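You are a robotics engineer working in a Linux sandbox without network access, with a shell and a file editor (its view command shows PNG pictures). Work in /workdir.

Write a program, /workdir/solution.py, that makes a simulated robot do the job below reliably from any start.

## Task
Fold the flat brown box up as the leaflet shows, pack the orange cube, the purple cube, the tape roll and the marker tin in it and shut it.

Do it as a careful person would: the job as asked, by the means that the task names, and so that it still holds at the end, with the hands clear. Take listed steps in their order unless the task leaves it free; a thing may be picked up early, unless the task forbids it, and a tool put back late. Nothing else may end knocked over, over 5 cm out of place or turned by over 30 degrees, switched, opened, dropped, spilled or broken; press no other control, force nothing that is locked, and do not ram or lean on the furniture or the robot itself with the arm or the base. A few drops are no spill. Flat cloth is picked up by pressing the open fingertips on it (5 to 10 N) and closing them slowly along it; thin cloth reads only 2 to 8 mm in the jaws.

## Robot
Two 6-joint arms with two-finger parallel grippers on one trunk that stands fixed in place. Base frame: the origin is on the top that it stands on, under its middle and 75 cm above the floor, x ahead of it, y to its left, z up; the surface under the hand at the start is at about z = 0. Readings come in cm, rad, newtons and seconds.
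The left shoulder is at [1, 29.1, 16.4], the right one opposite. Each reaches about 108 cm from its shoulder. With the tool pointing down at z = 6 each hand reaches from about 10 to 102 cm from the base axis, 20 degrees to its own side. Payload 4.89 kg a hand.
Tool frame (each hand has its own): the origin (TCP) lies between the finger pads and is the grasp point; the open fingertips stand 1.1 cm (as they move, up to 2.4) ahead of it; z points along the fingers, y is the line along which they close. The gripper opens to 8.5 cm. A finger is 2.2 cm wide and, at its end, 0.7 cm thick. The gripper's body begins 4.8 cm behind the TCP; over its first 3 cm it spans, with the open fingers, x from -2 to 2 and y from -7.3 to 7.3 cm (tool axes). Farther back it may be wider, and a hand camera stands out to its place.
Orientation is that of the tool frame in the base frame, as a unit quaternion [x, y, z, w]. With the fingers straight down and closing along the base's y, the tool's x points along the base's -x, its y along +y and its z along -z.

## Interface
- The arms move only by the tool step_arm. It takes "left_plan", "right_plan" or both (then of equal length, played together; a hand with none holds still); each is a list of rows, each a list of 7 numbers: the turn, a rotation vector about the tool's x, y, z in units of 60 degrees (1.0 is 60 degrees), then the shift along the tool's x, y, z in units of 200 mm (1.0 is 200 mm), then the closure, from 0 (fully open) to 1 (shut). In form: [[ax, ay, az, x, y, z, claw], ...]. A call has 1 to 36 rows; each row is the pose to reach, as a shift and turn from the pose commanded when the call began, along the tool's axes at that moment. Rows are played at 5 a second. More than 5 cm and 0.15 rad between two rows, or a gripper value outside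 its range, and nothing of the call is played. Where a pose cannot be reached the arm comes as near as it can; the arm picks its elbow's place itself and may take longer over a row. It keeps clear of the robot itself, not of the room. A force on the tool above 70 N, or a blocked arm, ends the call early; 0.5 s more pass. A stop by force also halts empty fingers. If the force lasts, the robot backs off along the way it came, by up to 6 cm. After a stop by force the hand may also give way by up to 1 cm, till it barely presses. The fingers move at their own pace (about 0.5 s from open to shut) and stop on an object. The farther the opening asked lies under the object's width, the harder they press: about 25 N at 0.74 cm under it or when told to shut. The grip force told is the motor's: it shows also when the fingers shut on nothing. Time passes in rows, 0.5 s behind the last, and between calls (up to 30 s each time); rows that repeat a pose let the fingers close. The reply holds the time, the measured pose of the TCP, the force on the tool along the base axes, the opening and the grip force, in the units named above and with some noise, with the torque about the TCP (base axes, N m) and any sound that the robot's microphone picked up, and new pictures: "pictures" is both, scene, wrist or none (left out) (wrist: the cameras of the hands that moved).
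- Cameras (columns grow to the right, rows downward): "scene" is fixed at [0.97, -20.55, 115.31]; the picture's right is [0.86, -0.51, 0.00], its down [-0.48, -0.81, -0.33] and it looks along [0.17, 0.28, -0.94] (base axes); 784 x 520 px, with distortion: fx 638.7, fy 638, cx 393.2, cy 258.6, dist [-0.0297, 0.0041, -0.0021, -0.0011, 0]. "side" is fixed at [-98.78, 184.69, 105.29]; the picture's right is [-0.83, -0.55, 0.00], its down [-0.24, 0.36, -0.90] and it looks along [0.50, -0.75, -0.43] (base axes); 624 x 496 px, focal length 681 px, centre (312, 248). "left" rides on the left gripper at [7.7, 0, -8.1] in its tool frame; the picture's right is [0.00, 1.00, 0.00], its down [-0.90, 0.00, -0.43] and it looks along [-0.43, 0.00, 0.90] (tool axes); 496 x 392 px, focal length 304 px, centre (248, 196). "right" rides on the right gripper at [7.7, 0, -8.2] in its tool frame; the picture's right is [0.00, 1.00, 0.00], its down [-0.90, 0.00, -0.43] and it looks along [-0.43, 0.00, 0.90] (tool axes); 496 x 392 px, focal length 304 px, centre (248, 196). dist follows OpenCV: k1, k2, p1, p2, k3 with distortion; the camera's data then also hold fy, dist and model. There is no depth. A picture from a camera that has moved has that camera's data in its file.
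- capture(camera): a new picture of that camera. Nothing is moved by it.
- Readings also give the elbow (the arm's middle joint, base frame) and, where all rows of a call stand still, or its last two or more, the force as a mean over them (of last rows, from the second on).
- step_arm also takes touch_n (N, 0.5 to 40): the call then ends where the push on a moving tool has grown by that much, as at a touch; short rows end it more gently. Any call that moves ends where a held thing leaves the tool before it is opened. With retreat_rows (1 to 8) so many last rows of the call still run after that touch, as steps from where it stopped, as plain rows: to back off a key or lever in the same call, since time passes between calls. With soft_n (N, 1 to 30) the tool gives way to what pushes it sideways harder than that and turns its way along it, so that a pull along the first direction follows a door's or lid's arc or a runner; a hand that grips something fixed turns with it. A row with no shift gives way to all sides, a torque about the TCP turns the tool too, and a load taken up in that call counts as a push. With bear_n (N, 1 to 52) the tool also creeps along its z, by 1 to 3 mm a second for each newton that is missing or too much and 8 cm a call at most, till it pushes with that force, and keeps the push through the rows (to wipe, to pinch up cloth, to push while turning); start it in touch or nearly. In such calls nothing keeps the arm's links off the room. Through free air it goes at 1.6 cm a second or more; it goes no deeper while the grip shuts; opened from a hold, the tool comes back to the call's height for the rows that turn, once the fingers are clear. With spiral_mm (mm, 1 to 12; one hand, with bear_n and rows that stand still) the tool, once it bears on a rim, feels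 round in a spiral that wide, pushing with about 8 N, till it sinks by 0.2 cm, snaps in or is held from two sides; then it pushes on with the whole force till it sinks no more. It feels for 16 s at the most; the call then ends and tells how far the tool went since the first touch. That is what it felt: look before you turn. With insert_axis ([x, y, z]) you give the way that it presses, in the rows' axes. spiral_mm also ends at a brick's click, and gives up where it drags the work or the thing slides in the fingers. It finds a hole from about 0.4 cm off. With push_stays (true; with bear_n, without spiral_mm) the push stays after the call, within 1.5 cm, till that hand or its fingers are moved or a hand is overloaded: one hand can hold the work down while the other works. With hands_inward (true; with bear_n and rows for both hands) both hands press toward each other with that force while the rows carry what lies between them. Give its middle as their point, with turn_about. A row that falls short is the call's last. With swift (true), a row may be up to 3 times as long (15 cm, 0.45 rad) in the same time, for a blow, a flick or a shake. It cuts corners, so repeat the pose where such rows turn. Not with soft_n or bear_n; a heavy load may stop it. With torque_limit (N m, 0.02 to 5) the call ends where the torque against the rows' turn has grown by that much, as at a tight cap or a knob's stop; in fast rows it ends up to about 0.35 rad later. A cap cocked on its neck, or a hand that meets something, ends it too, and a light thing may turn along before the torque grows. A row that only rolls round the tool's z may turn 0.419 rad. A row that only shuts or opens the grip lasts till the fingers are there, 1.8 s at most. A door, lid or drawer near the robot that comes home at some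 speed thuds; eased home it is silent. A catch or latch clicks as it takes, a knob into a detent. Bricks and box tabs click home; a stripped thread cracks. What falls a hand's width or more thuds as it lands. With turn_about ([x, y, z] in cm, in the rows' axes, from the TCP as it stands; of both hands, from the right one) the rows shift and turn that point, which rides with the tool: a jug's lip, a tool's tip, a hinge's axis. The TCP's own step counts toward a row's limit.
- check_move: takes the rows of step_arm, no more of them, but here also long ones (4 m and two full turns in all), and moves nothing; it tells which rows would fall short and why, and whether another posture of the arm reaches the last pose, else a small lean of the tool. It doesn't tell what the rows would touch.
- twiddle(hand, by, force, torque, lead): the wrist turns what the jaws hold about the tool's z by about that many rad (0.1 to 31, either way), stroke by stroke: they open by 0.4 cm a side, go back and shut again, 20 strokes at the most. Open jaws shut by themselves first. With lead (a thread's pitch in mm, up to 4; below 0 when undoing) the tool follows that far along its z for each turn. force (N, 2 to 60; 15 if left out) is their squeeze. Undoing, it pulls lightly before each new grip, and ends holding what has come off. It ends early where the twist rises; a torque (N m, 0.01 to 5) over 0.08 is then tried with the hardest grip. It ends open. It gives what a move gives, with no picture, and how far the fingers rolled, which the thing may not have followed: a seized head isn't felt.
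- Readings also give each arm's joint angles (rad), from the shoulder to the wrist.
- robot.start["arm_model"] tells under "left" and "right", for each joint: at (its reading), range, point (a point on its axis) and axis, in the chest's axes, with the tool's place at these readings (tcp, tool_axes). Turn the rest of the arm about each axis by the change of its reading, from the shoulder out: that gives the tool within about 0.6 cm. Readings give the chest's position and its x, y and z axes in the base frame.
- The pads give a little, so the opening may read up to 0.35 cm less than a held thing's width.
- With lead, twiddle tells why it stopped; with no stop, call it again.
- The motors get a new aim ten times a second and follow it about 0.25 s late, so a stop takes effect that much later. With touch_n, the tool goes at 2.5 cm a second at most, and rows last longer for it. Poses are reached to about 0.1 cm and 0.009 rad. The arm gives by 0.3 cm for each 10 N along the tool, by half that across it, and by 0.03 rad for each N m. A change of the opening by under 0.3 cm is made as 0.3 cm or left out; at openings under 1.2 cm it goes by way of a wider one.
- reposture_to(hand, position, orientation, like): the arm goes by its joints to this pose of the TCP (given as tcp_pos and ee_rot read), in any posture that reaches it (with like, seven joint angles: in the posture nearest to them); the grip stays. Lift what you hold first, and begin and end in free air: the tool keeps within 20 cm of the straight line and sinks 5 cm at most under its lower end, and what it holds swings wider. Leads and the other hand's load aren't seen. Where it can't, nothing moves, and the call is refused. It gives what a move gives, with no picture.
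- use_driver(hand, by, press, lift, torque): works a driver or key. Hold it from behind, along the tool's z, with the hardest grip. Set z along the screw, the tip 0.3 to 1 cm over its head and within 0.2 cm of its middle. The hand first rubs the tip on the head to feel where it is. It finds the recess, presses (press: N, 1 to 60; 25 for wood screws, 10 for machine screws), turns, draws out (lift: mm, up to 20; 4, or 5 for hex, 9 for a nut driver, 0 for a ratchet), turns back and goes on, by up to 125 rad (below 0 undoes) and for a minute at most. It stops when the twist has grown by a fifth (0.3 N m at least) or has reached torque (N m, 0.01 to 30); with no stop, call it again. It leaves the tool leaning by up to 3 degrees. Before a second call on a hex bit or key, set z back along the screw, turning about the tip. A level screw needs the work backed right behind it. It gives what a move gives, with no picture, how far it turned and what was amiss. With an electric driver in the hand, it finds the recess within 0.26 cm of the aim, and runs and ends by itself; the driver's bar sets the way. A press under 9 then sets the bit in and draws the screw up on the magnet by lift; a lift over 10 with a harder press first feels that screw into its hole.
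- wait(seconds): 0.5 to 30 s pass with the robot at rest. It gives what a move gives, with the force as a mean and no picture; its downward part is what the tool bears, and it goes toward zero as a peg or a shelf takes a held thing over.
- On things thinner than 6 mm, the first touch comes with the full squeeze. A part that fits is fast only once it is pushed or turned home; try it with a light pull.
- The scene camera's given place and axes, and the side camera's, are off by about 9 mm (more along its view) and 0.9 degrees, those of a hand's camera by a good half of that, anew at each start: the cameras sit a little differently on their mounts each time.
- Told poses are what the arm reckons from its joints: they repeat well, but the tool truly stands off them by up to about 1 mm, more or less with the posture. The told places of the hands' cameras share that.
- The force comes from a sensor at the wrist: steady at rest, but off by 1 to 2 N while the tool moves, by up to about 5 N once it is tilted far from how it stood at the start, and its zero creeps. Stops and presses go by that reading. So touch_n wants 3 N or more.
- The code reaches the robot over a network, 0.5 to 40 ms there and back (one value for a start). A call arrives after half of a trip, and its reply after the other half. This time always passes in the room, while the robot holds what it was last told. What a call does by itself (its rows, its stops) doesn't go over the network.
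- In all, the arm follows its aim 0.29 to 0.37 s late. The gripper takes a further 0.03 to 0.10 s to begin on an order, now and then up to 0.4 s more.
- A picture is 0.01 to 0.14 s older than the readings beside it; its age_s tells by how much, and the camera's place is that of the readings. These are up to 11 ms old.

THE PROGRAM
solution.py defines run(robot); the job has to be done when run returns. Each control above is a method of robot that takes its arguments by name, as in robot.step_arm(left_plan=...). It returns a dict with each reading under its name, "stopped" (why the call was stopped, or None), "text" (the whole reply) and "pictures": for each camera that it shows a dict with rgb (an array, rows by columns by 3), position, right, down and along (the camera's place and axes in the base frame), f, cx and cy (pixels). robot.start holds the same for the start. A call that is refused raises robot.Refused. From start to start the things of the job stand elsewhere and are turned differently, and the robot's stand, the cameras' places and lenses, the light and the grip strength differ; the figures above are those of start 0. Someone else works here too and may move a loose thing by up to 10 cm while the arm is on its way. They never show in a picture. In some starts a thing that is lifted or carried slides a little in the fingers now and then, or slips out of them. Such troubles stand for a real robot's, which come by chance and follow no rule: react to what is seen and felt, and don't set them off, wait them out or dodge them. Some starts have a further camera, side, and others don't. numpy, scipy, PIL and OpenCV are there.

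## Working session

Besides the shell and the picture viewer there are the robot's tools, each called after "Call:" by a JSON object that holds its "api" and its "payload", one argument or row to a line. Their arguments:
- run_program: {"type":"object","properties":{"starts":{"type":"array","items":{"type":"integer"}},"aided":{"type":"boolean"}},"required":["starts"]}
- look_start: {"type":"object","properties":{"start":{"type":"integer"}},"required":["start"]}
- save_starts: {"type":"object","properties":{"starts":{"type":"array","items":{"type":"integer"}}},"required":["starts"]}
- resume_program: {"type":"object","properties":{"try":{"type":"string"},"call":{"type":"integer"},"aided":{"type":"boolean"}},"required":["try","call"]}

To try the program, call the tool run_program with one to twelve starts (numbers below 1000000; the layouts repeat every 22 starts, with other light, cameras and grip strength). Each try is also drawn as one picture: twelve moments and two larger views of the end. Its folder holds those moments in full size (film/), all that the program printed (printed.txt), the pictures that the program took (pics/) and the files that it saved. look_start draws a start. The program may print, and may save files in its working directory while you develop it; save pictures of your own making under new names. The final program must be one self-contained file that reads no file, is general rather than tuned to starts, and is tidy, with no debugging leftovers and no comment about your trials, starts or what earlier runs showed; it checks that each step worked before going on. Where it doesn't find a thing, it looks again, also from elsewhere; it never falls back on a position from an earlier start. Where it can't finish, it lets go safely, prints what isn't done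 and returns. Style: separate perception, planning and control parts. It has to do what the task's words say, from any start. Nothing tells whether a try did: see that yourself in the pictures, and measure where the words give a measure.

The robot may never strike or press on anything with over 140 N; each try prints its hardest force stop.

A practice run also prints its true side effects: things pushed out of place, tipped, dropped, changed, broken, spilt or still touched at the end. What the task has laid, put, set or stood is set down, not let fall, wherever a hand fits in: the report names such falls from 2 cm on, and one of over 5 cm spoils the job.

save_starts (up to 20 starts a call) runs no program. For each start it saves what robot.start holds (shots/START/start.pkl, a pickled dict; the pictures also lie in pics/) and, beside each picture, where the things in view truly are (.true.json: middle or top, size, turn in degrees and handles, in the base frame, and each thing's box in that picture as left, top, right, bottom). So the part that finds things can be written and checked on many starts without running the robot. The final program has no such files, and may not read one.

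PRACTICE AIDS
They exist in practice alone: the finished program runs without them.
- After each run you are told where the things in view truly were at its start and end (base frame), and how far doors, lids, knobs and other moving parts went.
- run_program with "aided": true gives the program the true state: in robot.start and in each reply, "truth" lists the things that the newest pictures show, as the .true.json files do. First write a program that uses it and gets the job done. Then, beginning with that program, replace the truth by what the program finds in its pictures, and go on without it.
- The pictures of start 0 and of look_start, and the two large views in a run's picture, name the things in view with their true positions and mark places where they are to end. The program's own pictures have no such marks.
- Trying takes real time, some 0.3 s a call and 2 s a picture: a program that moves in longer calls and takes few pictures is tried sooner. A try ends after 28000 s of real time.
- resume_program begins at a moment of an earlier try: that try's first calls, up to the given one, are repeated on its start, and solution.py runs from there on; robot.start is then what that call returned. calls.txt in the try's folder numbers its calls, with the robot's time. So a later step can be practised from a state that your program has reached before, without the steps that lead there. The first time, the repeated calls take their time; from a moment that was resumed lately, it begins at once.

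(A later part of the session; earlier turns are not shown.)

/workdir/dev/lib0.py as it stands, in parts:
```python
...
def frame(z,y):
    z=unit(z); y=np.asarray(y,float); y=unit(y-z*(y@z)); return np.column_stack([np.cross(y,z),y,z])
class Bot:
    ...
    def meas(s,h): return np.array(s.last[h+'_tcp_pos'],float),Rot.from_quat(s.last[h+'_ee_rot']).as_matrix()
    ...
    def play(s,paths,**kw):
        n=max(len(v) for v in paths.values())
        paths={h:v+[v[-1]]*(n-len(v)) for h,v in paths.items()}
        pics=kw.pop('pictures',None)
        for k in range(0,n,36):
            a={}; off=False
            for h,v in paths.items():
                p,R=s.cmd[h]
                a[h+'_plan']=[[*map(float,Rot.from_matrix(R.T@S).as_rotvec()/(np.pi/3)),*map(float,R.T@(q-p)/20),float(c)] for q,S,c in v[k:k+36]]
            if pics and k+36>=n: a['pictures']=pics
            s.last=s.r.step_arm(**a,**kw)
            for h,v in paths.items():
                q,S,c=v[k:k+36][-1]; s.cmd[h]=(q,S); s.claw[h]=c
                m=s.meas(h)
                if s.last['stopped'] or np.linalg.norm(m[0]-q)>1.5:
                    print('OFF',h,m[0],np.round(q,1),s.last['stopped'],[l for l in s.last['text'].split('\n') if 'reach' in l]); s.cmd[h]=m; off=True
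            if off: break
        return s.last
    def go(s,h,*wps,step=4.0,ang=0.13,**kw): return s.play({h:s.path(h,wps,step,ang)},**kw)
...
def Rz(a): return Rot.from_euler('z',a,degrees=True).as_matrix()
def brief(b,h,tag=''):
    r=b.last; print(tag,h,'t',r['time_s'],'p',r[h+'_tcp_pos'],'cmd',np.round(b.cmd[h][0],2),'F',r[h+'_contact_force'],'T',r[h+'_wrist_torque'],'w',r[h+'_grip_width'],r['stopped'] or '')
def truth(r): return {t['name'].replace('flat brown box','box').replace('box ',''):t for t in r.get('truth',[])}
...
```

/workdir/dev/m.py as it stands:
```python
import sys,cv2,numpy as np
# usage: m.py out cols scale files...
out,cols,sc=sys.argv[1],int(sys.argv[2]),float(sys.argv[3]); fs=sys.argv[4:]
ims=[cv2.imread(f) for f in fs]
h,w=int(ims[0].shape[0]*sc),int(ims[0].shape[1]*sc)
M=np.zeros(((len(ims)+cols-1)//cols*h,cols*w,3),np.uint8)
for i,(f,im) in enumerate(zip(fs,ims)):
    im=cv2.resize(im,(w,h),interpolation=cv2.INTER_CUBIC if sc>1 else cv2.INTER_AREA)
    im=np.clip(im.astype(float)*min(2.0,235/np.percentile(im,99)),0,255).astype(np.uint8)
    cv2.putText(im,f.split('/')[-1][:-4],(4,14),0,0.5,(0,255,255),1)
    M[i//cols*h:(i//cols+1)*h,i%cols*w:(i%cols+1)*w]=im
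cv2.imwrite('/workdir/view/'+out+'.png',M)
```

Call:
{"api": "run_program", "payload": {
  "starts": [2],
  "aided": true
}}

```text
start 2: the program ran to its end; ended at 48 s after 26 calls; force stops 0; side effects: none; picture: runs/005_start2/film.png
truly, at the start (base frame, cm): flat brown box middle [14.1, 17.9, 0.2], turned -15.0 degrees; orange cube middle [26.4, -25.9, 2.1], turned -161.0 degrees; flat brown box inside top [14.2, 18.1, 0.3], turned -15.0 degrees; purple cube middle [17.2, -27.8, 2.1], turned -173.0 degrees; tape roll middle [24.3, -15.6, 1.4], turned -168.0 degrees; marker tin middle [15.1, -17.5, 1.9], turned -168.0 degrees; flat box leaflet middle [51.9, 18.4, 13.3], turned -81.0 degrees; test lamp switch middle [46.7, -41.1, 3.0], turned to 7.0 degrees (shut -7.0, open 7.0); violet test lamp middle [48.6, -38.6, 4.2], turned 142.0 degrees; tracker power switch middle [49.5, -55.0, 5.1], turned to -7.0 degrees (shut -7.0, open 7.0); mailer box lid middle [79.0, 5.3, 7.5], turned to -0.0 degrees (shut 0.0, open 125.0); log key middle [49.5, -60.0, 4.8], slid to -0.0 (shut 0.0, open 0.5); calibration key middle [49.5, -65.0, 4.8], slid to -0.0 (shut 0.0, open 0.5); large mailer box middle [82.2, 5.2, 4.1], turned -91.0 degrees; blue marker box middle [71.5, -47.0, 3.4], turned -102.0 degrees; record key middle [49.5, -70.0, 4.8], slid to -0.0 (shut 0.0, open 0.5)
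truly, at the end (base frame, cm): flat brown box middle [20.1, 15.2, 0.2], turned -9.0 degrees; orange cube middle [26.4, -25.9, 2.1], turned -161.0 degrees; flat brown box inside top [20.1, 15.4, 0.3], turned -9.0 degrees; tape roll middle [24.3, -15.6, 1.4], turned -168.0 degrees; marker tin middle [15.1, -17.5, 1.9], turned -168.0 degrees; flat brown box right front ear middle [29.9, 1.1, 0.2], turned to 0.0 degrees (shut 90.0, open 0.0); flat brown box front wall middle [18.2, 3.0, 0.2], turned to 0.0 degrees (shut 90.0, open 0.0); flat brown box right side middle [31.9, 13.4, 0.2], turned to 0.1 degrees (shut 90.0, open 0.0); flat brown box wall top middle [17.7, 0.2, 0.2], turned to -0.0 degrees (shut 90.0, open 0.0); flat brown box inner wall middle [17.3, -2.6, 0.2], turned to -0.0 degrees (shut 90.0, open 0.0); flat brown box left front ear middle [6.4, 4.7, 0.2], turned to 0.0 degrees (shut 90.0, open 0.0); flat brown box left side middle [8.3, 17.1, 0.2], turned to 0.1 degrees (shut 90.0, open 0.0); flat brown box right back ear middle [33.7, 25.6, 0.2], turned to 0.0 degrees (shut 90.0, open 0.0); flat brown box back wall middle [22.0, 27.5, 0.2], turned to -0.0 degrees (shut 90.0, open 0.0); flat box leaflet middle [51.9, 18.4, 13.3], turned -81.0 degrees; flat brown box left back ear middle [10.2, 29.3, 0.2], turned to 0.1 degrees (shut 90.0, open 0.0)
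truly, parts that move: test lamp switch turns from -7 (shut) to 7 (open) degrees: 7 at the start, 7 to 7 on the way, 7 at the end; tracker power switch turns from -7 (shut) to 7 (open) degrees: -7 at the start, -7 to -7 on the way, -7 at the end; mailer box lid turns from 0 (shut) to 125 (open) degrees: -0 at the start, -0 to -0 on the way, -0 at the end; log key slides from 0 (shut) to 5 (open) mm: -0 at the start, -0 to -0 on the way, -0 at the end; calibration key slides from 0 (shut) to 5 (open) mm: -0 at the start, -0 to -0 on the way, -0 at the end; record key slides from 0 (shut) to 5 (open) mm: -0 at the start, -0 to -0 on the way, -0 at the end; flat brown box right front ear turns from 90 (shut) to 0 (open) degrees: -0 at the start, -0 to -0 on the way, 0 at the end; flat brown box right side turns from 90 (shut) to 0 (open) degrees: 0 at the start, 0 to 0.1 on the way, 0.1 at the end
 left t 9.3 p [32.0, 4.98, 38.02] cmd [32.  5. 38.] F [0.8, -0.1, -0.1] T [0.03, 0.11, 0.0] w 8.51 
 left t 13.4 p [32.0, 4.98, 38.01] cmd [32.  5. 38.] F [0.1, 0.2, 0.1] T [-0.01, 0.01, -0.01] w 8.51 
 left t 15.3 p [32.0, 4.98, 38.01] cmd [32.  5. 38.] F [0.4, 0.2, -0.1] T [-0.02, 0.04, -0.01] w 4.33 
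 left t 17.4 p [32.0, 4.98, 38.01] cmd [32.  5. 38.] F [0.2, 0.4, -0.1] T [-0.04, 0.02, 0.0] w 0.0 
 right t 28.6 p [15.37, 11.29, 4.15] cmd [15.44 11.33  4.2 ] F [0.6, -0.4, 0.0] T [0.07, 0.08, 0.01] w 0.0 
OFF right [15.39 11.34  2.66] [15.4 11.3  1.7] stopped in row 8 (right hand): the force on the tool changed by as much as was asked; the commanded pose now lies on the row's line, as far along as the tool got []
 right t 30.7 p [15.39, 11.34, 2.66] cmd [15.39 11.34  2.66] F [-0.4, -0.3, 1.0] T [0.06, -0.04, 0.01] w 0.0 stopped in row 8 (right hand): the force on the tool changed by as much as was asked; the commanded pose now lies on the row's line, as far along as the tool got
 right t 31.9 p [15.39, 11.34, 2.66] cmd [15.39 11.34  2.66] F [-0.3, 0.3, 0.8] T [0.0, -0.03, 0.01] w 0.0 
 right t 33.4 p [15.39, 11.34, 2.65] cmd [15.39 11.34  2.56] F [-0.6, -0.9, 3.4] T [0.04, -0.04, 0.02] w 0.0 
 right t 34.9 p [15.39, 11.34, 2.65] cmd [15.39 11.34  2.46] F [-0.8, -1.4, 5.4] T [-0.01, -0.02, 0.01] w 0.0 
 right t 36.3 p [15.39, 11.34, 2.64] cmd [15.39 11.34  2.36] F [-1.3, -2.4, 8.3] T [-0.01, -0.04, 0.01] w 0.0 
 right t 38.4 p [17.35, 10.31, 2.64] cmd [17.39 10.34  2.36] F [-2.4, 1.2, 8.8] T [-0.04, 0.1, -0.01] w 0.0 
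 right t 40.5 p [19.38, 9.29, 2.63] cmd [19.39  9.34  2.36] F [-2.1, -1.7, 8.8] T [0.07, 0.04, 0.01] w 0.0 
 right t 42.5 p [21.36, 8.34, 2.64] cmd [21.39  8.34  2.36] F [-3.2, 1.5, 10.4] T [0.02, 0.11, 0.02] w 0.0 
 right t 44.6 p [23.31, 7.34, 2.63] cmd [23.39  7.34  2.36] F [-3.8, 1.1, 10.2] T [0.06, 0.05, 0.0] w 0.0 
 right t 46.6 p [25.35, 6.35, 2.63] cmd [25.39  6.34  2.36] F [-4.0, 0.5, 10.8] T [0.07, 0.11, 0.03] w 0.0 
 BOX {'centre': [20.1, 15.3, 0.2], 'yaw': -9.0, 'tilt': 0} {'right front ear': 0.0, 'front wall': 0.0, 'right side': 0.1, 'wall top': -0.0, 'inner wall': -0.0, 'left front ear': 0.0, 'left side': 0.1, 'right back ear': 0.0, 'back wall': 0.0, 'left back ear': 0.1}
```

```bash
cd /workdir; F=($(ls runs/005_start2/pics/*right.png)); python3 dev/m.py a 2 1.7 ${F[@]:1:4}; ls runs/005_start2/film
```

```text
00_0s.png
01_8s.png
02_13s.png
03_13s.png
04_21s.png
05_29s.png
06_35s.png
07_40s.png
08_47s.png
09_47s.png
10_47s.png
11_48s.png
```

View /workdir/view/a.png

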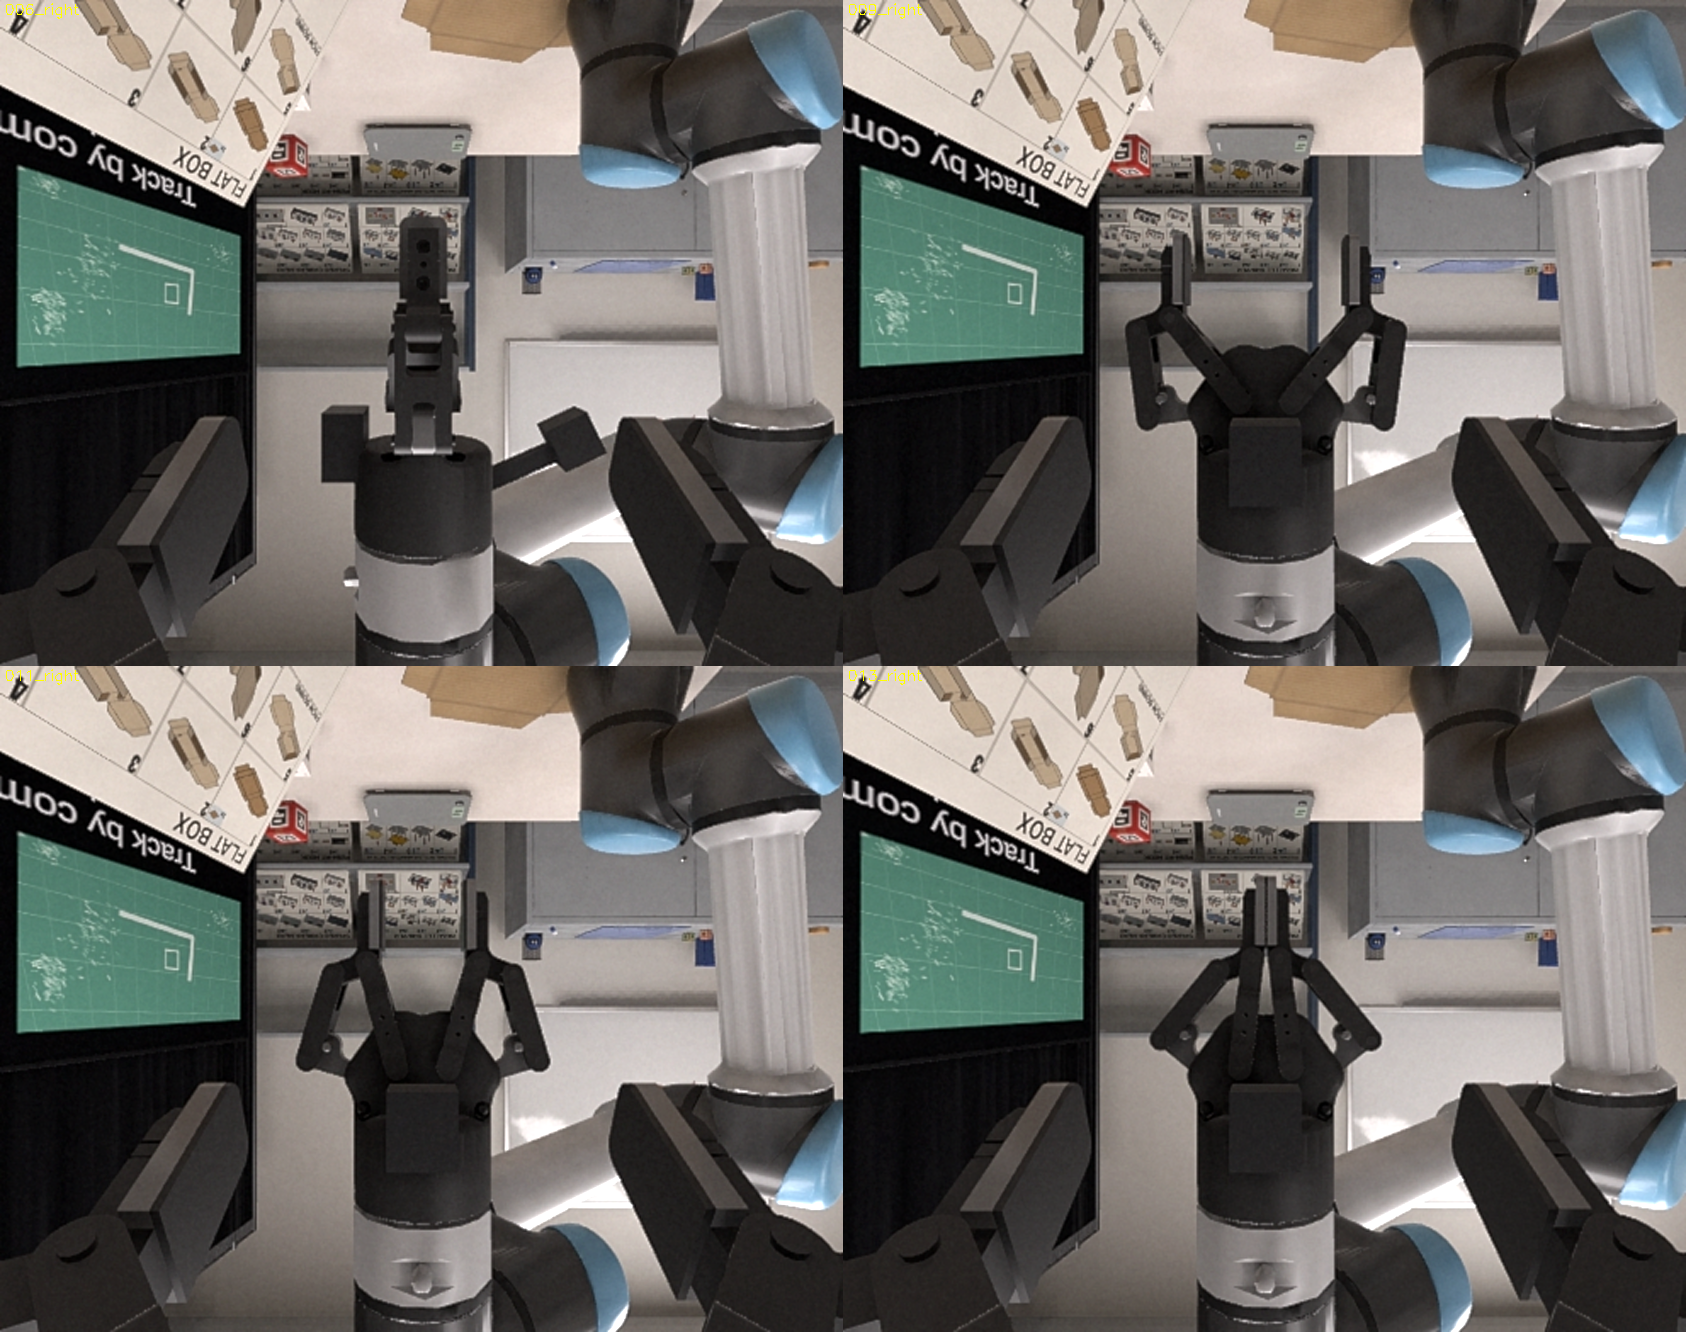

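View /workdir/runs/005_start2/film.png

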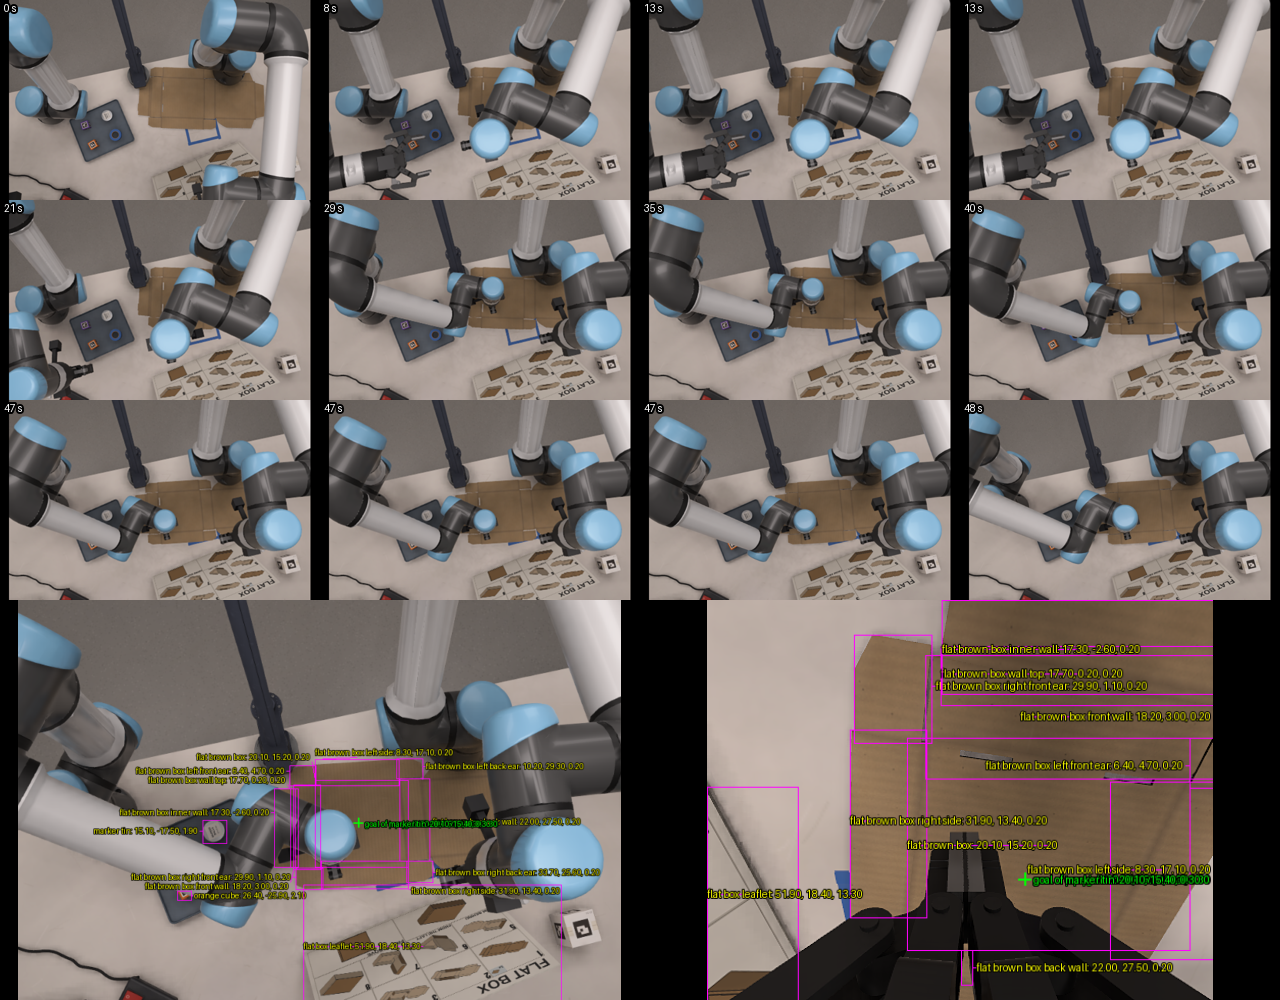

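```bash
cd /workdir; cat >> dev/lib0.py <<'E'
def cap(b,cams,tag='',only=None):
    A={}
    for c in cams.split():
        r=b.r.capture(camera=c)
        for t in r.get('truth',[]):
            if t['name'].startswith('flat brown') and 'now' in t: A[t['name'][15:]]=t['now']
            if t['name']=='flat brown box': b.box=(np.array(t['centre'])*[1,1,0],t['yaw']); A['BOX']=(t['centre'],t['yaw'],t['tilt'])
    print(tag,{k:v for k,v in A.items() if k=='BOX' or abs(v)>0.5})
    return A
def F(b,h): return np.array(b.last[h+'_contact_force'])
def still(b,h,n=3,**kw): return b.go(h,*[(None,None)]*n,**kw)
def nudge(b,h,d,n=3,step=.5,**kw): return b.go(h,(b.cmd[h][0]+d,None),*[(None,None)]*n,step=step,**kw)
E
python3 - <<'E'
s=open('/workdir/dev/lib0.py').read()
s=s.replace("print('OFF',h,m[0],np.round(q,1),s.last['stopped'],","('as much as was asked' in (s.last['stopped'] or '')) or print('OFF',h,m[0],np.round(q,1),s.last['stopped'],").replace("r['stopped'] or '')","'STOP' if r['stopped'] else '')")
open('/workdir/dev/lib0.py','w').write(s)
E
cat > dev/t4.py <<'E'
def run(robot):
    b=Bot(robot); b.claw['right']=1
    cap(b,'right'); c,yaw=b.box; B=Rz(yaw)
    D=B@frame([0,0,-1],[0,1,0])
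    p=c+B@[-3,-4,0]
    b.go('right',(p+[0,0,8],D,1),(p+[0,0,3.2],D,1))
    b.go('right',(p+[0,0,1.5],D,1),step=0.3,touch_n=4); nudge(b,'right',[0,0,-.5]); brief(b,'right')
    L=B@frame([0,0,-1],[1,0,0])
    e=c+B@[14.4+.75+.6,2,0]
    b.go('left',(e+[0,0,30],L,1),(e+[0,0,3],L,1)); brief(b,'left')
    b.go('left',(e+[0,0,1.5],L,1),step=0.3,touch_n=4); brief(b,'left')
    X=B[:,0]
    for k in range(10):
        nudge(b,'left',-.1*X); print(k,np.round(B.T@(b.meas('left')[0]-c),2),np.round(B.T@F(b,'left'),1),np.round(B.T@F(b,'right'),1))
        if F(b,'left')@X>5: break
    p0=b.cmd['left'][0]
    for th in (2,4,7,10,15,20,25,30,40,50):
        a=np.radians(th)
        b.go('left',(p0+X*5*(np.cos(a)-1)+[0,0,5*np.sin(a)],None),(None,None),(None,None),(None,None),step=.3)
        print(th,np.round(B.T@(b.meas('left')[0]-c),2),np.round(B.T@F(b,'left'),1),np.round(B.T@F(b,'right'),1)); cap(b,'right')
E
cat dev/lib0.py dev/t4.py > solution.py
```

```text
(no output)
```

Call:
{"api": "resume_program", "payload": {
  "try": "005_start2",
  "call": 26,
  "aided": true
}}

```text
start 2: the program ran to its end; ended at 92 s after 36 calls; force stops 0; side effects: parcel is still touched; picture: runs/006_start2/film.png
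truly, at the start (base frame, cm): flat brown box middle [14.1, 17.9, 0.2], turned -15.0 degrees; orange cube middle [26.4, -25.9, 2.1], turned -161.0 degrees; flat brown box inside top [14.2, 18.1, 0.3], turned -15.0 degrees; purple cube middle [17.2, -27.8, 2.1], turned -173.0 degrees; tape roll middle [24.3, -15.6, 1.4], turned -168.0 degrees; marker tin middle [15.1, -17.5, 1.9], turned -168.0 degrees; flat box leaflet middle [51.9, 18.4, 13.3], turned -81.0 degrees; test lamp switch middle [46.7, -41.1, 3.0], turned to 7.0 degrees (shut -7.0, open 7.0); violet test lamp middle [48.6, -38.6, 4.2], turned 142.0 degrees; tracker power switch middle [49.5, -55.0, 5.1], turned to -7.0 degrees (shut -7.0, open 7.0); mailer box lid middle [79.0, 5.3, 7.5], turned to -0.0 degrees (shut 0.0, open 125.0); log key middle [49.5, -60.0, 4.8], slid to -0.0 (shut 0.0, open 0.5); calibration key middle [49.5, -65.0, 4.8], slid to -0.0 (shut 0.0, open 0.5); large mailer box middle [82.2, 5.2, 4.1], turned -91.0 degrees; blue marker box middle [71.5, -47.0, 3.4], turned -102.0 degrees; record key middle [49.5, -70.0, 4.8], slid to -0.0 (shut 0.0, open 0.5)
truly, at the end (base frame, cm): flat brown box middle [19.9, 15.3, 0.2], turned -9.0 degrees; orange cube middle [26.4, -25.9, 2.1], turned -161.0 degrees; flat brown box inside top [20.0, 15.5, 0.3], turned -9.0 degrees; purple cube middle [17.2, -27.8, 2.1], turned -173.0 degrees; tape roll middle [24.3, -15.6, 1.4], turned -168.0 degrees; flat brown box right side middle [31.7, 13.4, 0.2], turned to 0.1 degrees (shut 90.0, open 0.0); flat brown box front wall middle [18.0, 3.0, 0.2], turned to 0.0 degrees (shut 90.0, open 0.0); flat brown box left side middle [8.2, 17.1, 0.2], turned to 0.1 degrees (shut 90.0, open 0.0);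 flat brown box wall top middle [17.6, 0.2, 0.2], turned to -0.0 degrees (shut 90.0, open 0.0); flat brown box right back ear middle [33.6, 25.7, 0.2], turned to 0.0 degrees (shut 90.0, open 0.0); flat brown box left front ear middle [6.2, 4.8, 0.2], turned to -0.0 degrees (shut 90.0, open 0.0); flat brown box inner wall middle [17.1, -2.6, 0.2], turned to -0.0 degrees (shut 90.0, open 0.0); flat brown box right front ear middle [29.8, 1.1, 0.2], turned to 0.0 degrees (shut 90.0, open 0.0); flat brown box back wall middle [21.9, 27.6, 0.2], turned to 0.0 degrees (shut 90.0, open 0.0); flat box leaflet middle [51.9, 18.4, 13.3], turned -81.0 degrees; flat brown box left back ear middle [10.1, 29.4, 0.2], turned to 0.1 degrees (shut 90.0, open 0.0)
truly, parts that move: test lamp switch turns from -7 (shut) to 7 (open) degrees: 7 at the start, 7 to 7 on the way, 7 at the end; tracker power switch turns from -7 (shut) to 7 (open) degrees: -7 at the start, -7 to -7 on the way, -7 at the end; mailer box lid turns from 0 (shut) to 125 (open) degrees: -0 at the start, -0 to -0 on the way, -0 at the end; log key slides from 0 (shut) to 5 (open) mm: -0 at the start, -0 to -0 on the way, -0 at the end; calibration key slides from 0 (shut) to 5 (open) mm: -0 at the start, -0 to -0 on the way, -0 at the end; record key slides from 0 (shut) to 5 (open) mm: -0 at the start, -0 to -0 on the way, -0 at the end; flat brown box right front ear turns from 90 (shut) to 0 (open) degrees: -0 at the start, -0 to -0 on the way, 0 at the end; flat brown box right side turns from 90 (shut) to 0 (open) degrees: 0 at the start, 0 to 0.1 on the way, 0.1 at the end
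 {'BOX': ([20.1, 15.2, 0.2], -9.0, 0)}
 right t 54.7 p [16.47, 11.71, 2.62] cmd [16.47 11.71  2.15] F [-1.3, -3.6, 12.9] T [-0.07, 0.05, 0.03] w 0.0 
 left t 59.5 p [35.94, 14.67, 3.0] cmd [35.97 14.71  3.  ] F [0.8, 0.0, 0.4] T [0.01, 0.08, 0.03] w 0.0 
 left t 61.0 p [35.95, 14.69, 2.36] cmd [35.95 14.69  2.36] F [-0.1, 0.0, 1.1] T [0.0, -0.03, 0.02] w 0.0 STOP
0 [15.64  1.98  2.35] [0.4 0.3 0.4] [0.1 0.  1.2]
1 [15.54  1.98  2.37] [-0.   0.2  0.3] [ 0.3 -0.2  1.1]
2 [15.46  2.    2.36] [ 0.  -0.1 -0.2] [ 0.1 -0.3  1. ]
3 [15.35  2.01  2.38] [ 0.2  0.3 -0.1] [0.3 0.  1.1]
4 [15.24  1.98  2.35] [ 0.3  0.4 -0.4] [ 0.4 -0.   0.7]
5 [15.12  2.    2.36] [ 0.2  0.3 -0.1] [ 0.4 -0.4  0.7]
6 [15.05  2.02  2.34] [-0.3  0.4 -0.4] [ 0.3 -0.2  1.1]
7 [14.94  1.99  2.35] [ 0.6  0.2 -0.2] [ 0.3 -0.2  1.1]
8 [14.86  2.03  2.38] [1.  0.5 0.3] [-0.  -0.5  1.1]
9 [14.76  2.04  2.36] [ 0.9  0.7 -0.1] [-0.1 -0.2  0.7]
2 [14.78  2.02  2.52] [0.1 0.1 0.1] [ 0.2 -0.5  0.9]
 {'BOX': ([19.9, 15.3, 0.2], -9.0, 0)}
4 [14.77  2.05  2.72] [0.  0.4 0.2] [ 0.3 -0.2  1. ]
 {'BOX': ([19.9, 15.3, 0.2], -9.0, 0)}
7 [14.78  2.04  2.91] [-0.2  0.4 -0.5] [0.2 0.  0.8]
 {'BOX': ([19.9, 15.3, 0.2], -9.0, 0)}
10 [14.66  1.95  3.22] [-0.1 -0.1  0.4] [ 0.1 -0.2  0.7]
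 {'BOX': ([19.9, 15.3, 0.2], -9.0, 0)}
15 [14.64  1.93  3.64] [-0.3 -0.1  0. ] [ 0.1 -0.2  0.7]
 {'BOX': ([19.9, 15.3, 0.2], -9.0, 0)}
20 [14.46  1.95  4.01] [-0.   0.3 -0.6] [0.4 0.3 0.7]
 {'BOX': ([19.9, 15.3, 0.2], -9.0, 0)}
25 [14.28  2.    4.39] [-0.1  0.3 -0.4] [ 0.4 -0.3  0.7]
 {'BOX': ([19.9, 15.3, 0.2], -9.0, 0)}
30 [14.1   2.    4.84] [-0.   0.1 -0.5] [ 0.  -0.3  0.5]
 {'BOX': ([19.9, 15.3, 0.2], -9.0, 0)}
40 [13.55  2.03  5.6 ] [-0.1  0.7 -0.3] [ 0.4 -0.3  1. ]
 {'BOX': ([19.9, 15.3, 0.2], -9.0, 0)}
50 [12.94  2.01  6.19] [-0.   0.1 -0.2] [ 0.3 -0.1  1. ]
 {'BOX': ([19.9, 15.3, 0.2], -9.0, 0)}
```

```bash
cd /workdir; python3 - <<'E'
s=open('dev/t4.py').read()
s=s.replace("nudge(b,'right',[0,0,-.5]); brief(b,'right')","still(b,'right',15,bear_n=25,push_stays=True); brief(b,'right'); print(b.last['text'][-400:])")
s=s.replace("    X=B[:,0]\n","    X=B[:,0]; brief(b,'right')\n").replace("for k in range(10):","nudge(b,'left',-.5*X)\n    for k in range(10):")
open('dev/t4.py','w').write(s)
E
cat dev/lib0.py dev/t4.py > solution.py
```

```text
(no output)
```

Call:
{"api": "resume_program", "payload": {
  "try": "005_start2",
  "call": 26,
  "aided": true
}}

```text
start 2: the program ran to its end; ended at 90 s after 33 calls; force stops 0; side effects: parcel is still touched; picture: runs/007_start2/film.png
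truly, at the start (base frame, cm): flat brown box middle [14.1, 17.9, 0.2], turned -15.0 degrees; orange cube middle [26.4, -25.9, 2.1], turned -161.0 degrees; flat brown box inside top [14.2, 18.1, 0.3], turned -15.0 degrees; purple cube middle [17.2, -27.8, 2.1], turned -173.0 degrees; tape roll middle [24.3, -15.6, 1.4], turned -168.0 degrees; marker tin middle [15.1, -17.5, 1.9], turned -168.0 degrees; flat box leaflet middle [51.9, 18.4, 13.3], turned -81.0 degrees; test lamp switch middle [46.7, -41.1, 3.0], turned to 7.0 degrees (shut -7.0, open 7.0); violet test lamp middle [48.6, -38.6, 4.2], turned 142.0 degrees; tracker power switch middle [49.5, -55.0, 5.1], turned to -7.0 degrees (shut -7.0, open 7.0); mailer box lid middle [79.0, 5.3, 7.5], turned to -0.0 degrees (shut 0.0, open 125.0); log key middle [49.5, -60.0, 4.8], slid to -0.0 (shut 0.0, open 0.5); calibration key middle [49.5, -65.0, 4.8], slid to -0.0 (shut 0.0, open 0.5); large mailer box middle [82.2, 5.2, 4.1], turned -91.0 degrees; blue marker box middle [71.5, -47.0, 3.4], turned -102.0 degrees; record key middle [49.5, -70.0, 4.8], slid to -0.0 (shut 0.0, open 0.5)
truly, at the end (base frame, cm): flat brown box middle [20.1, 15.4, 0.2], turned -9.0 degrees; orange cube middle [26.4, -25.9, 2.1], turned -161.0 degrees; flat brown box inside top [20.1, 15.5, 0.3], turned -9.0 degrees; purple cube middle [17.2, -27.8, 2.1], turned -173.0 degrees; tape roll middle [24.3, -15.6, 1.4], turned -168.0 degrees; flat brown box right side middle [31.9, 13.5, 0.2], turned to 0.0 degrees (shut 90.0, open 0.0); flat brown box front wall middle [18.2, 3.1, 0.2], turned to 0.0 degrees (shut 90.0, open 0.0); flat brown box left side middle [8.3, 17.2, 0.2], turned to 0.1 degrees (shut 90.0, open 0.0);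 flat brown box wall top middle [17.8, 0.3, 0.2], turned to -0.0 degrees (shut 90.0, open 0.0); flat brown box right back ear middle [33.7, 25.8, 0.2], turned to 0.0 degrees (shut 90.0, open 0.0); flat brown box left front ear middle [6.4, 4.8, 0.2], turned to 0.0 degrees (shut 90.0, open 0.0); flat brown box inner wall middle [17.3, -2.5, 0.2], turned to -0.0 degrees (shut 90.0, open 0.0); flat brown box right front ear middle [29.9, 1.2, 0.2], turned to 0.0 degrees (shut 90.0, open 0.0); flat brown box back wall middle [22.0, 27.6, 0.2], turned to 0.0 degrees (shut 90.0, open 0.0); flat box leaflet middle [51.9, 18.4, 13.3], turned -81.0 degrees; flat brown box left back ear middle [10.2, 29.4, 0.2], turned to 0.1 degrees (shut 90.0, open 0.0)
truly, parts that move: test lamp switch turns from -7 (shut) to 7 (open) degrees: 7 at the start, 7 to 7 on the way, 7 at the end; tracker power switch turns from -7 (shut) to 7 (open) degrees: -7 at the start, -7 to -7 on the way, -7 at the end; mailer box lid turns from 0 (shut) to 125 (open) degrees: -0 at the start, -0 to -0 on the way, -0 at the end; log key slides from 0 (shut) to 5 (open) mm: -0 at the start, -0 to -0 on the way, -0 at the end; calibration key slides from 0 (shut) to 5 (open) mm: -0 at the start, -0 to -0 on the way, -0 at the end; record key slides from 0 (shut) to 5 (open) mm: -0 at the start, -0 to -0 on the way, -0 at the end; flat brown box right front ear turns from 90 (shut) to 0 (open) degrees: 0 at the start, 0 to 0 on the way, 0 at the end; flat brown box front wall turns from 90 (shut) to 0 (open) degrees: 0 at the start, 0 to 0 on the way, 0 at the end
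 {'BOX': ([20.1, 15.2, 0.2], -9.0, 0)}
 right t 56.9 p [16.48, 11.72, 2.61] cmd [16.47 11.71  2.65] F [-2.9, -7.8, 26.1] T [-0.1, 0.07, 0.01] w 0.0 
34]
right_still pressing with: 25
right_wrist_torque: [-0.1, 0.07, 0.01]
right_grip_width: 0.0
right_gripper_force: 31.0
right_joint angles: [1.131, 0.396, 0.0, 1.998, 2.398, 1.571, 1.29]
right_elbow: [12.42, -26.8, 55.61]
right joints allow a turn about the tool's z of: [1.745, -4.189]
chest position: [0.02, 0.01, 16.4]
chest axes: [[1.0, 0.0, 0.0001], [0.0, 1.0, 0.0001], [-0.0001, -0.0001, 1.0]]
 left t 61.8 p [35.96, 14.73, 3.01] cmd [35.97 14.71  3.  ] F [0.7, -0.8, -0.3] T [0.11, 0.08, 0.02] w 0.0 
 left t 63.3 p [35.97, 14.73, 2.36] cmd [35.97 14.73  2.36] F [0.0, -0.2, 0.8] T [0.0, -0.01, 0.0] w 0.0 STOP
 right t 63.3 p [16.48, 11.74, 2.61] cmd [16.47 11.71  2.65] F [-2.5, -6.8, 25.8] T [-0.14, 0.11, 0.02] w 0.0 STOP
0 [15.15  1.95  2.38] [0.2 0.3 0.2] [-1.5 -7.1 25.8]
1 [15.05  1.96  2.4 ] [ 0.3  0.2 -0.3] [-1.1 -6.7 26.1]
2 [14.97  1.98  2.4 ] [0.6 0.3 0. ] [-1.4 -6.6 26.1]
3 [14.89  1.95  2.37] [ 2.1  0.3 -0.4] [-1.4 -6.7 25.5]
4 [14.87  1.96  2.38] [ 3.6  0.1 -0.7] [-1.3 -6.7 25.9]
5 [14.84  2.01  2.4 ] [ 5.5 -0.1 -0.7] [-1.6 -6.1 25.5]
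2 [14.81  2.01  2.53] [ 6.7 -0.4 -1. ] [-1.6 -6.1 25.6]
 {'BOX': ([20.1, 15.3, 0.2], -9.0, 0), 'right side': 2.0}
4 [14.8   2.03  2.66] [ 6.5 -0.3 -1.4] [-1.5 -5.9 25.4]
 {'BOX': ([20.1, 15.3, 0.2], -9.0, 0), 'right side': 3.3}
7 [14.75  2.04  2.92] [ 5.6  3.2 -0.8] [-2.1 -5.6 25.4]
 {'BOX': ([20.1, 15.3, 0.2], -9.0, 0), 'right side': 6.3}
10 [14.55  1.96  3.22] [-0.   0.2 -0.1] [-2.2 -5.4 25.5]
 {'BOX': ([20.1, 15.3, 0.2], -9.0, 0)}
15 [14.55  1.95  3.63] [ 0.1  0.3 -0.1] [-1.6 -5.3 25.2]
 {'BOX': ([20.1, 15.3, 0.2], -9.0, 0)}
20 [14.37  1.96  4.03] [-0.3  0.2 -0.3] [-1.5 -5.1 25.3]
 {'BOX': ([20.1, 15.3, 0.2], -9.0, 0)}
25 [14.18  2.    4.42] [ 0.3  0.5 -0.6] [-1.9 -5.3 25.3]
 {'BOX': ([20.1, 15.3, 0.2], -9.0, 0)}
30 [14.05  2.01  4.84] [ 0.2  0.3 -0.1] [-1.8 -4.7 25.3]
 {'BOX': ([20.1, 15.3, 0.2], -9.0, 0)}
40 [13.51  1.93  5.55] [-0.1  0.2 -0.5] [-1.9 -5.1 25.4]
 {'BOX': ([20.1, 15.4, 0.2], -9.0, 0)}
50 [12.88  1.99  6.17] [ 0.6  0.1 -0.3] [-1.7 -4.8 25.1]
 {'BOX': ([20.1, 15.4, 0.2], -9.0, 0)}
```

```bash
cd /workdir; cat >> dev/lib0.py <<'E'
def Ry(a): return Rot.from_euler('y',a,degrees=True).as_matrix()
def Rx(a): return Rot.from_euler('x',a,degrees=True).as_matrix()
def tipz(cl): return np.interp(cl,[0,.25,.5,.75,1],[1.1,1.7,2.12,2.33,2.36])
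def hold(b,h,p,R,N=25,cl=1):
    b.go(h,(p+[0,0,8],R,cl),(p+[0,0,tipz(cl)+.8],R,cl))
    b.go(h,(p+[0,0,tipz(cl)-.8],R,cl),step=0.3,touch_n=4); still(b,h,12,bear_n=N,push_stays=True)
E
cat > dev/t4.py <<'E'
def trial(b,c,B,R,cl,pt,name,upto):
    X=B[:,0]
    e=c+B@[14.4+.5,2,0]-R@pt
    b.go('left',(e+[0,0,10],R,cl),(None,None),(None,None),(e+[0,0,.8],R,cl))
    b.go('left',(e+[0,0,-.8],R,cl),step=0.3,touch_n=4)
    print(name,'table',np.round(B.T@(b.meas('left')[0]+R@pt-c),2))
    nudge(b,'left',-.3*X)
    for k in range(10):
        nudge(b,'left',-.1*X)
        if F(b,'left')@X>6: break
    print('edge',np.round(B.T@(b.meas('left')[0]+R@pt-c),2),np.round(B.T@F(b,'left'),1))
    p0=b.cmd['left'][0]; t0=0
    for th in upto:
        b.go('left',*[(p0+X*5*(np.cos(a)-1)+[0,0,5*np.sin(a)],None) for a in np.radians(np.linspace(t0,th,6)[1:])],(None,None),(None,None),(None,None)); t0=th
        cap(b,'right',f"{th} {np.round(B.T@(b.meas('left')[0]+R@pt-c),2)} {np.round(B.T@F(b,'left'),1)}")
    nudge(b,'left',X*2.5,0,2); nudge(b,'left',[0,0,8],0,2); cap(b,'right','free')
def run(robot):
    b=Bot(robot); b.claw['right']=1
    cap(b,'right'); c,yaw=b.box; B=Rz(yaw)
    D=B@frame([0,0,-1],[0,1,0])
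    hold(b,'right',c+B@[-6,-4,0],B@Ry(-10)@frame([0,0,-1],[0,1,0]))
    L=B@frame([0,0,-1],[1,0,0])
    b.go('left',(c+B@[14,2,30],L,1))
    trial(b,c,B,L,0.3,np.array([0,3.0,tipz(.3)]),'inner',(6,12,20))
    trial(b,c,B,B@Ry(8)@frame([0,0,-1],[1,0,0]),0,np.array([0,4.25,tipz(0)]),'inner8',(6,12,20))
    trial(b,c,B,B@Ry(8)@frame([0,0,-1],[1,0,0]),1,np.array([0,-.7,tipz(1)]),'outer8',(6,12,20))
E
sed -i "s/trial(b,c,B,L,0.3,np.array(\[0,3.0,tipz(.3)\]),'inner'/trial(b,c,B,B@Ry(4)@frame([0,0,-1],[1,0,0]),0.1,np.array([0,3.85,tipz(.1)]),'inner4'/" dev/t4.py
cat dev/lib0.py dev/t4.py > solution.py
```

```text
(no output)
```

Call:
{"api": "resume_program", "payload": {
  "try": "005_start2",
  "call": 26,
  "aided": true
}}

```text
start 2: the program ran to its end; ended at 133 s after 61 calls; force stops 0; side effects: parcel is still touched; picture: runs/008_start2/film.png
truly, at the start (base frame, cm): flat brown box middle [14.1, 17.9, 0.2], turned -15.0 degrees; orange cube middle [26.4, -25.9, 2.1], turned -161.0 degrees; flat brown box inside top [14.2, 18.1, 0.3], turned -15.0 degrees; purple cube middle [17.2, -27.8, 2.1], turned -173.0 degrees; tape roll middle [24.3, -15.6, 1.4], turned -168.0 degrees; marker tin middle [15.1, -17.5, 1.9], turned -168.0 degrees; flat box leaflet middle [51.9, 18.4, 13.3], turned -81.0 degrees; test lamp switch middle [46.7, -41.1, 3.0], turned to 7.0 degrees (shut -7.0, open 7.0); violet test lamp middle [48.6, -38.6, 4.2], turned 142.0 degrees; tracker power switch middle [49.5, -55.0, 5.1], turned to -7.0 degrees (shut -7.0, open 7.0); mailer box lid middle [79.0, 5.3, 7.5], turned to -0.0 degrees (shut 0.0, open 125.0); log key middle [49.5, -60.0, 4.8], slid to -0.0 (shut 0.0, open 0.5); calibration key middle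 [49.5, -65.0, 4.8], slid to -0.0 (shut 0.0, open 0.5); large mailer box middle [82.2, 5.2, 4.1], turned -91.0 degrees; blue marker box middle [71.5, -47.0, 3.4], turned -102.0 degrees; record key middle [49.5, -70.0, 4.8], slid to -0.0 (shut 0.0, open 0.5)
truly, at the end (base frame, cm): flat brown box middle [20.2, 15.4, 0.2], turned -9.0 degrees; orange cube middle [26.4, -25.9, 2.1], turned -161.0 degrees; flat brown box inside top [20.2, 15.6, 0.3], turned -9.0 degrees; purple cube middle [17.2, -27.8, 2.1], turned -173.0 degrees; tape roll middle [24.3, -15.6, 1.4], turned -168.0 degrees; marker tin middle [15.1, -17.5, 1.9], turned -168.0 degrees; flat brown box left side middle [8.4, 17.2, 0.2], turned to 0.1 degrees (shut 90.0, open 0.0); flat brown box front wall middle [18.3, 3.1, 0.2], turned to 0.0 degrees (shut 90.0, open 0.0); flat brown box left front ear middle [6.5, 4.9, 0.2], turned to 0.0 degrees (shut 90.0, open 0.0); flat brown box wall top middle [17.9, 0.3, 0.2], turned to -0.0 degrees (shut 90.0, open 0.0); flat brown box right side middle [31.9, 13.7, 0.2], turned to -0.0 degrees (shut 90.0, open 0.0); flat box leaflet middle [51.9, 18.4, 13.3], turned -81.0 degrees; flat brown box inner wall middle [17.5, -2.4, 0.2], turned to -0.0 degrees (shut 90.0, open 0.0); flat brown box right back ear middle [33.8, 25.9, 0.2], turned to 0.1 degrees (shut 90.0, open 0.0); flat brown box left back ear middle [10.2, 29.5, 0.2], turned to 0.1 degrees (shut 90.0, open 0.0); flat brown box back wall middle [22.0, 27.7, 0.2], turned to 0.0 degrees (shut 90.0, open 0.0)
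truly, parts that move: test lamp switch turns from -7 (shut) to 7 (open) degrees: 7 at the start, 7 to 7 on the way, 7 at the end; tracker power switch turns from -7 (shut) to 7 (open) degrees: -7 at the start, -7 to -7 on the way, -7 at the end; mailer box lid turns from 0 (shut) to 125 (open) degrees: -0 at the start, -0 to -0 on the way, -0 at the end; log key slides from 0 (shut) to 5 (open) mm: -0 at the start, -0 to -0 on the way, -0 at the end; calibration key slides from 0 (shut) to 5 (open) mm: -0 at the start, -0 to -0 on the way, -0 at the end; record key slides from 0 (shut) to 5 (open) mm: -0 at the start, -0 to -0 on the way, -0 at the end; flat brown box right front ear turns from 90 (shut) to 0 (open) degrees: 0 at the start, 0 to 0 on the way, 0 at the end; flat brown box front wall turns from 90 (shut) to 0 (open) degrees: 0 at the start, 0 to 0 on the way, 0 at the end
 {'BOX': ([20.1, 15.2, 0.2], -9.0, 0)}
inner4 table [14.97  1.97  0.04]
edge [14.28  2.03  0.09] [ 6.5  0.8 -0.2]
6 [14.21  2.05  0.6 ] [ 6.1  1.4 -1.8] {'BOX': ([20.1, 15.3, 0.2], -9.0, 0), 'right side': 6.2}
12 [13.99  1.95  1.09] [ 0.1 -0.1 -0.2] {'BOX': ([20.1, 15.3, 0.2], -9.0, 0)}
20 [13.8   1.95  1.75] [ 0.2  0.2 -0.4] {'BOX': ([20.1, 15.4, 0.2], -9.0, 0)}
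free {'BOX': ([20.1, 15.4, 0.2], -9.0, 0)}
inner8 table [14.84  1.98  0.03]
edge [14.25  2.03  0.09] [ 6.3  0.4 -0.4]
6 [14.19  2.06  0.56] [ 7.6  0.2 -1.4] {'BOX': ([20.1, 15.4, 0.2], -9.0, 0), 'right side': 6.1}
12 [13.94  1.97  1.09] [ 0.2  0.3 -0.6] {'BOX': ([20.1, 15.4, 0.2], -9.0, 0)}
20 [13.73  1.99  1.71] [ 0.2  0.3 -0.3] {'BOX': ([20.1, 15.4, 0.2], -9.0, 0)}
free {'BOX': ([20.1, 15.4, 0.2], -9.0, 0)}
outer8 table [14.87  2.05  0.15]
edge [13.74  2.01  0.33] [3.6 0.3 4.7]
6 [13.61  2.    0.72] [ 0.6  0.1 -0.1] {'BOX': ([20.2, 15.4, 0.2], -9.0, 0)}
12 [13.5   2.02  1.21] [0.5 0.3 0.1] {'BOX': ([20.2, 15.4, 0.2], -9.0, 0)}
20 [13.33  2.04  1.89] [ 0.4 -0.3 -0.8] {'BOX': ([20.2, 15.4, 0.2], -9.0, 0)}
free {'BOX': ([20.2, 15.4, 0.2], -9.0, 0)}
```

```bash
cd /workdir; cat > dev/t4.py <<'E'
def trial(b,c,B,R,cl,pt,name,upto,N):
    X=B[:,0]
    e=c+B@[14.4+.5,2,0]-R@pt
    b.go('left',(e+[0,0,10],R,cl),(None,None),(None,None),(e+[0,0,.8],R,cl))
    b.go('left',(e+[0,0,-.8],R,cl),step=0.3,touch_n=4)
    print(name,'table',np.round(B.T@(b.meas('left')[0]+R@pt-c),2))
    nudge(b,'left',-.5*X+[0,0,-.1])
    for k in range(12):
        nudge(b,'left',-.1*X)
        if F(b,'left')@X>N: break
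    print('edge',np.round(B.T@(b.meas('left')[0]+R@pt-c),2),np.round(B.T@F(b,'left'),1),k)
    p0=b.cmd['left'][0]; t0=0
    for th in upto:
        b.go('left',*[(p0+X*4.6*(np.cos(a)-1)+[0,0,4.6*np.sin(a)],None) for a in np.radians(np.linspace(t0,th,6)[1:])],(None,None),(None,None),(None,None)); t0=th
        cap(b,'right',f"{th} {np.round(B.T@(b.meas('left')[0]+R@pt-c),2)} {np.round(B.T@F(b,'left'),1)}")
    nudge(b,'left',X*2.5,0,2); nudge(b,'left',[0,0,8],0,2); cap(b,'right','free')
def run(robot):
    b=Bot(robot); b.claw['right']=1
    cap(b,'right'); c,yaw=b.box; B=Rz(yaw)
    hold(b,'right',c+B@[-6,-1,0],B@Ry(-10)@frame([0,0,-1],[0,1,0]),40)
    L=B@frame([0,0,-1],[1,0,0])
    b.go('left',(c+B@[14,2,30],L,1))
    trial(b,c,B,B@Ry(3)@frame([0,0,-1],[1,0,0]),0.1,np.array([0,3.85,tipz(.1)]),'inner3',(4,8,12,18,25,35,50),13)
E
cat dev/lib0.py dev/t4.py > solution.py
```

```text
(no output)
```

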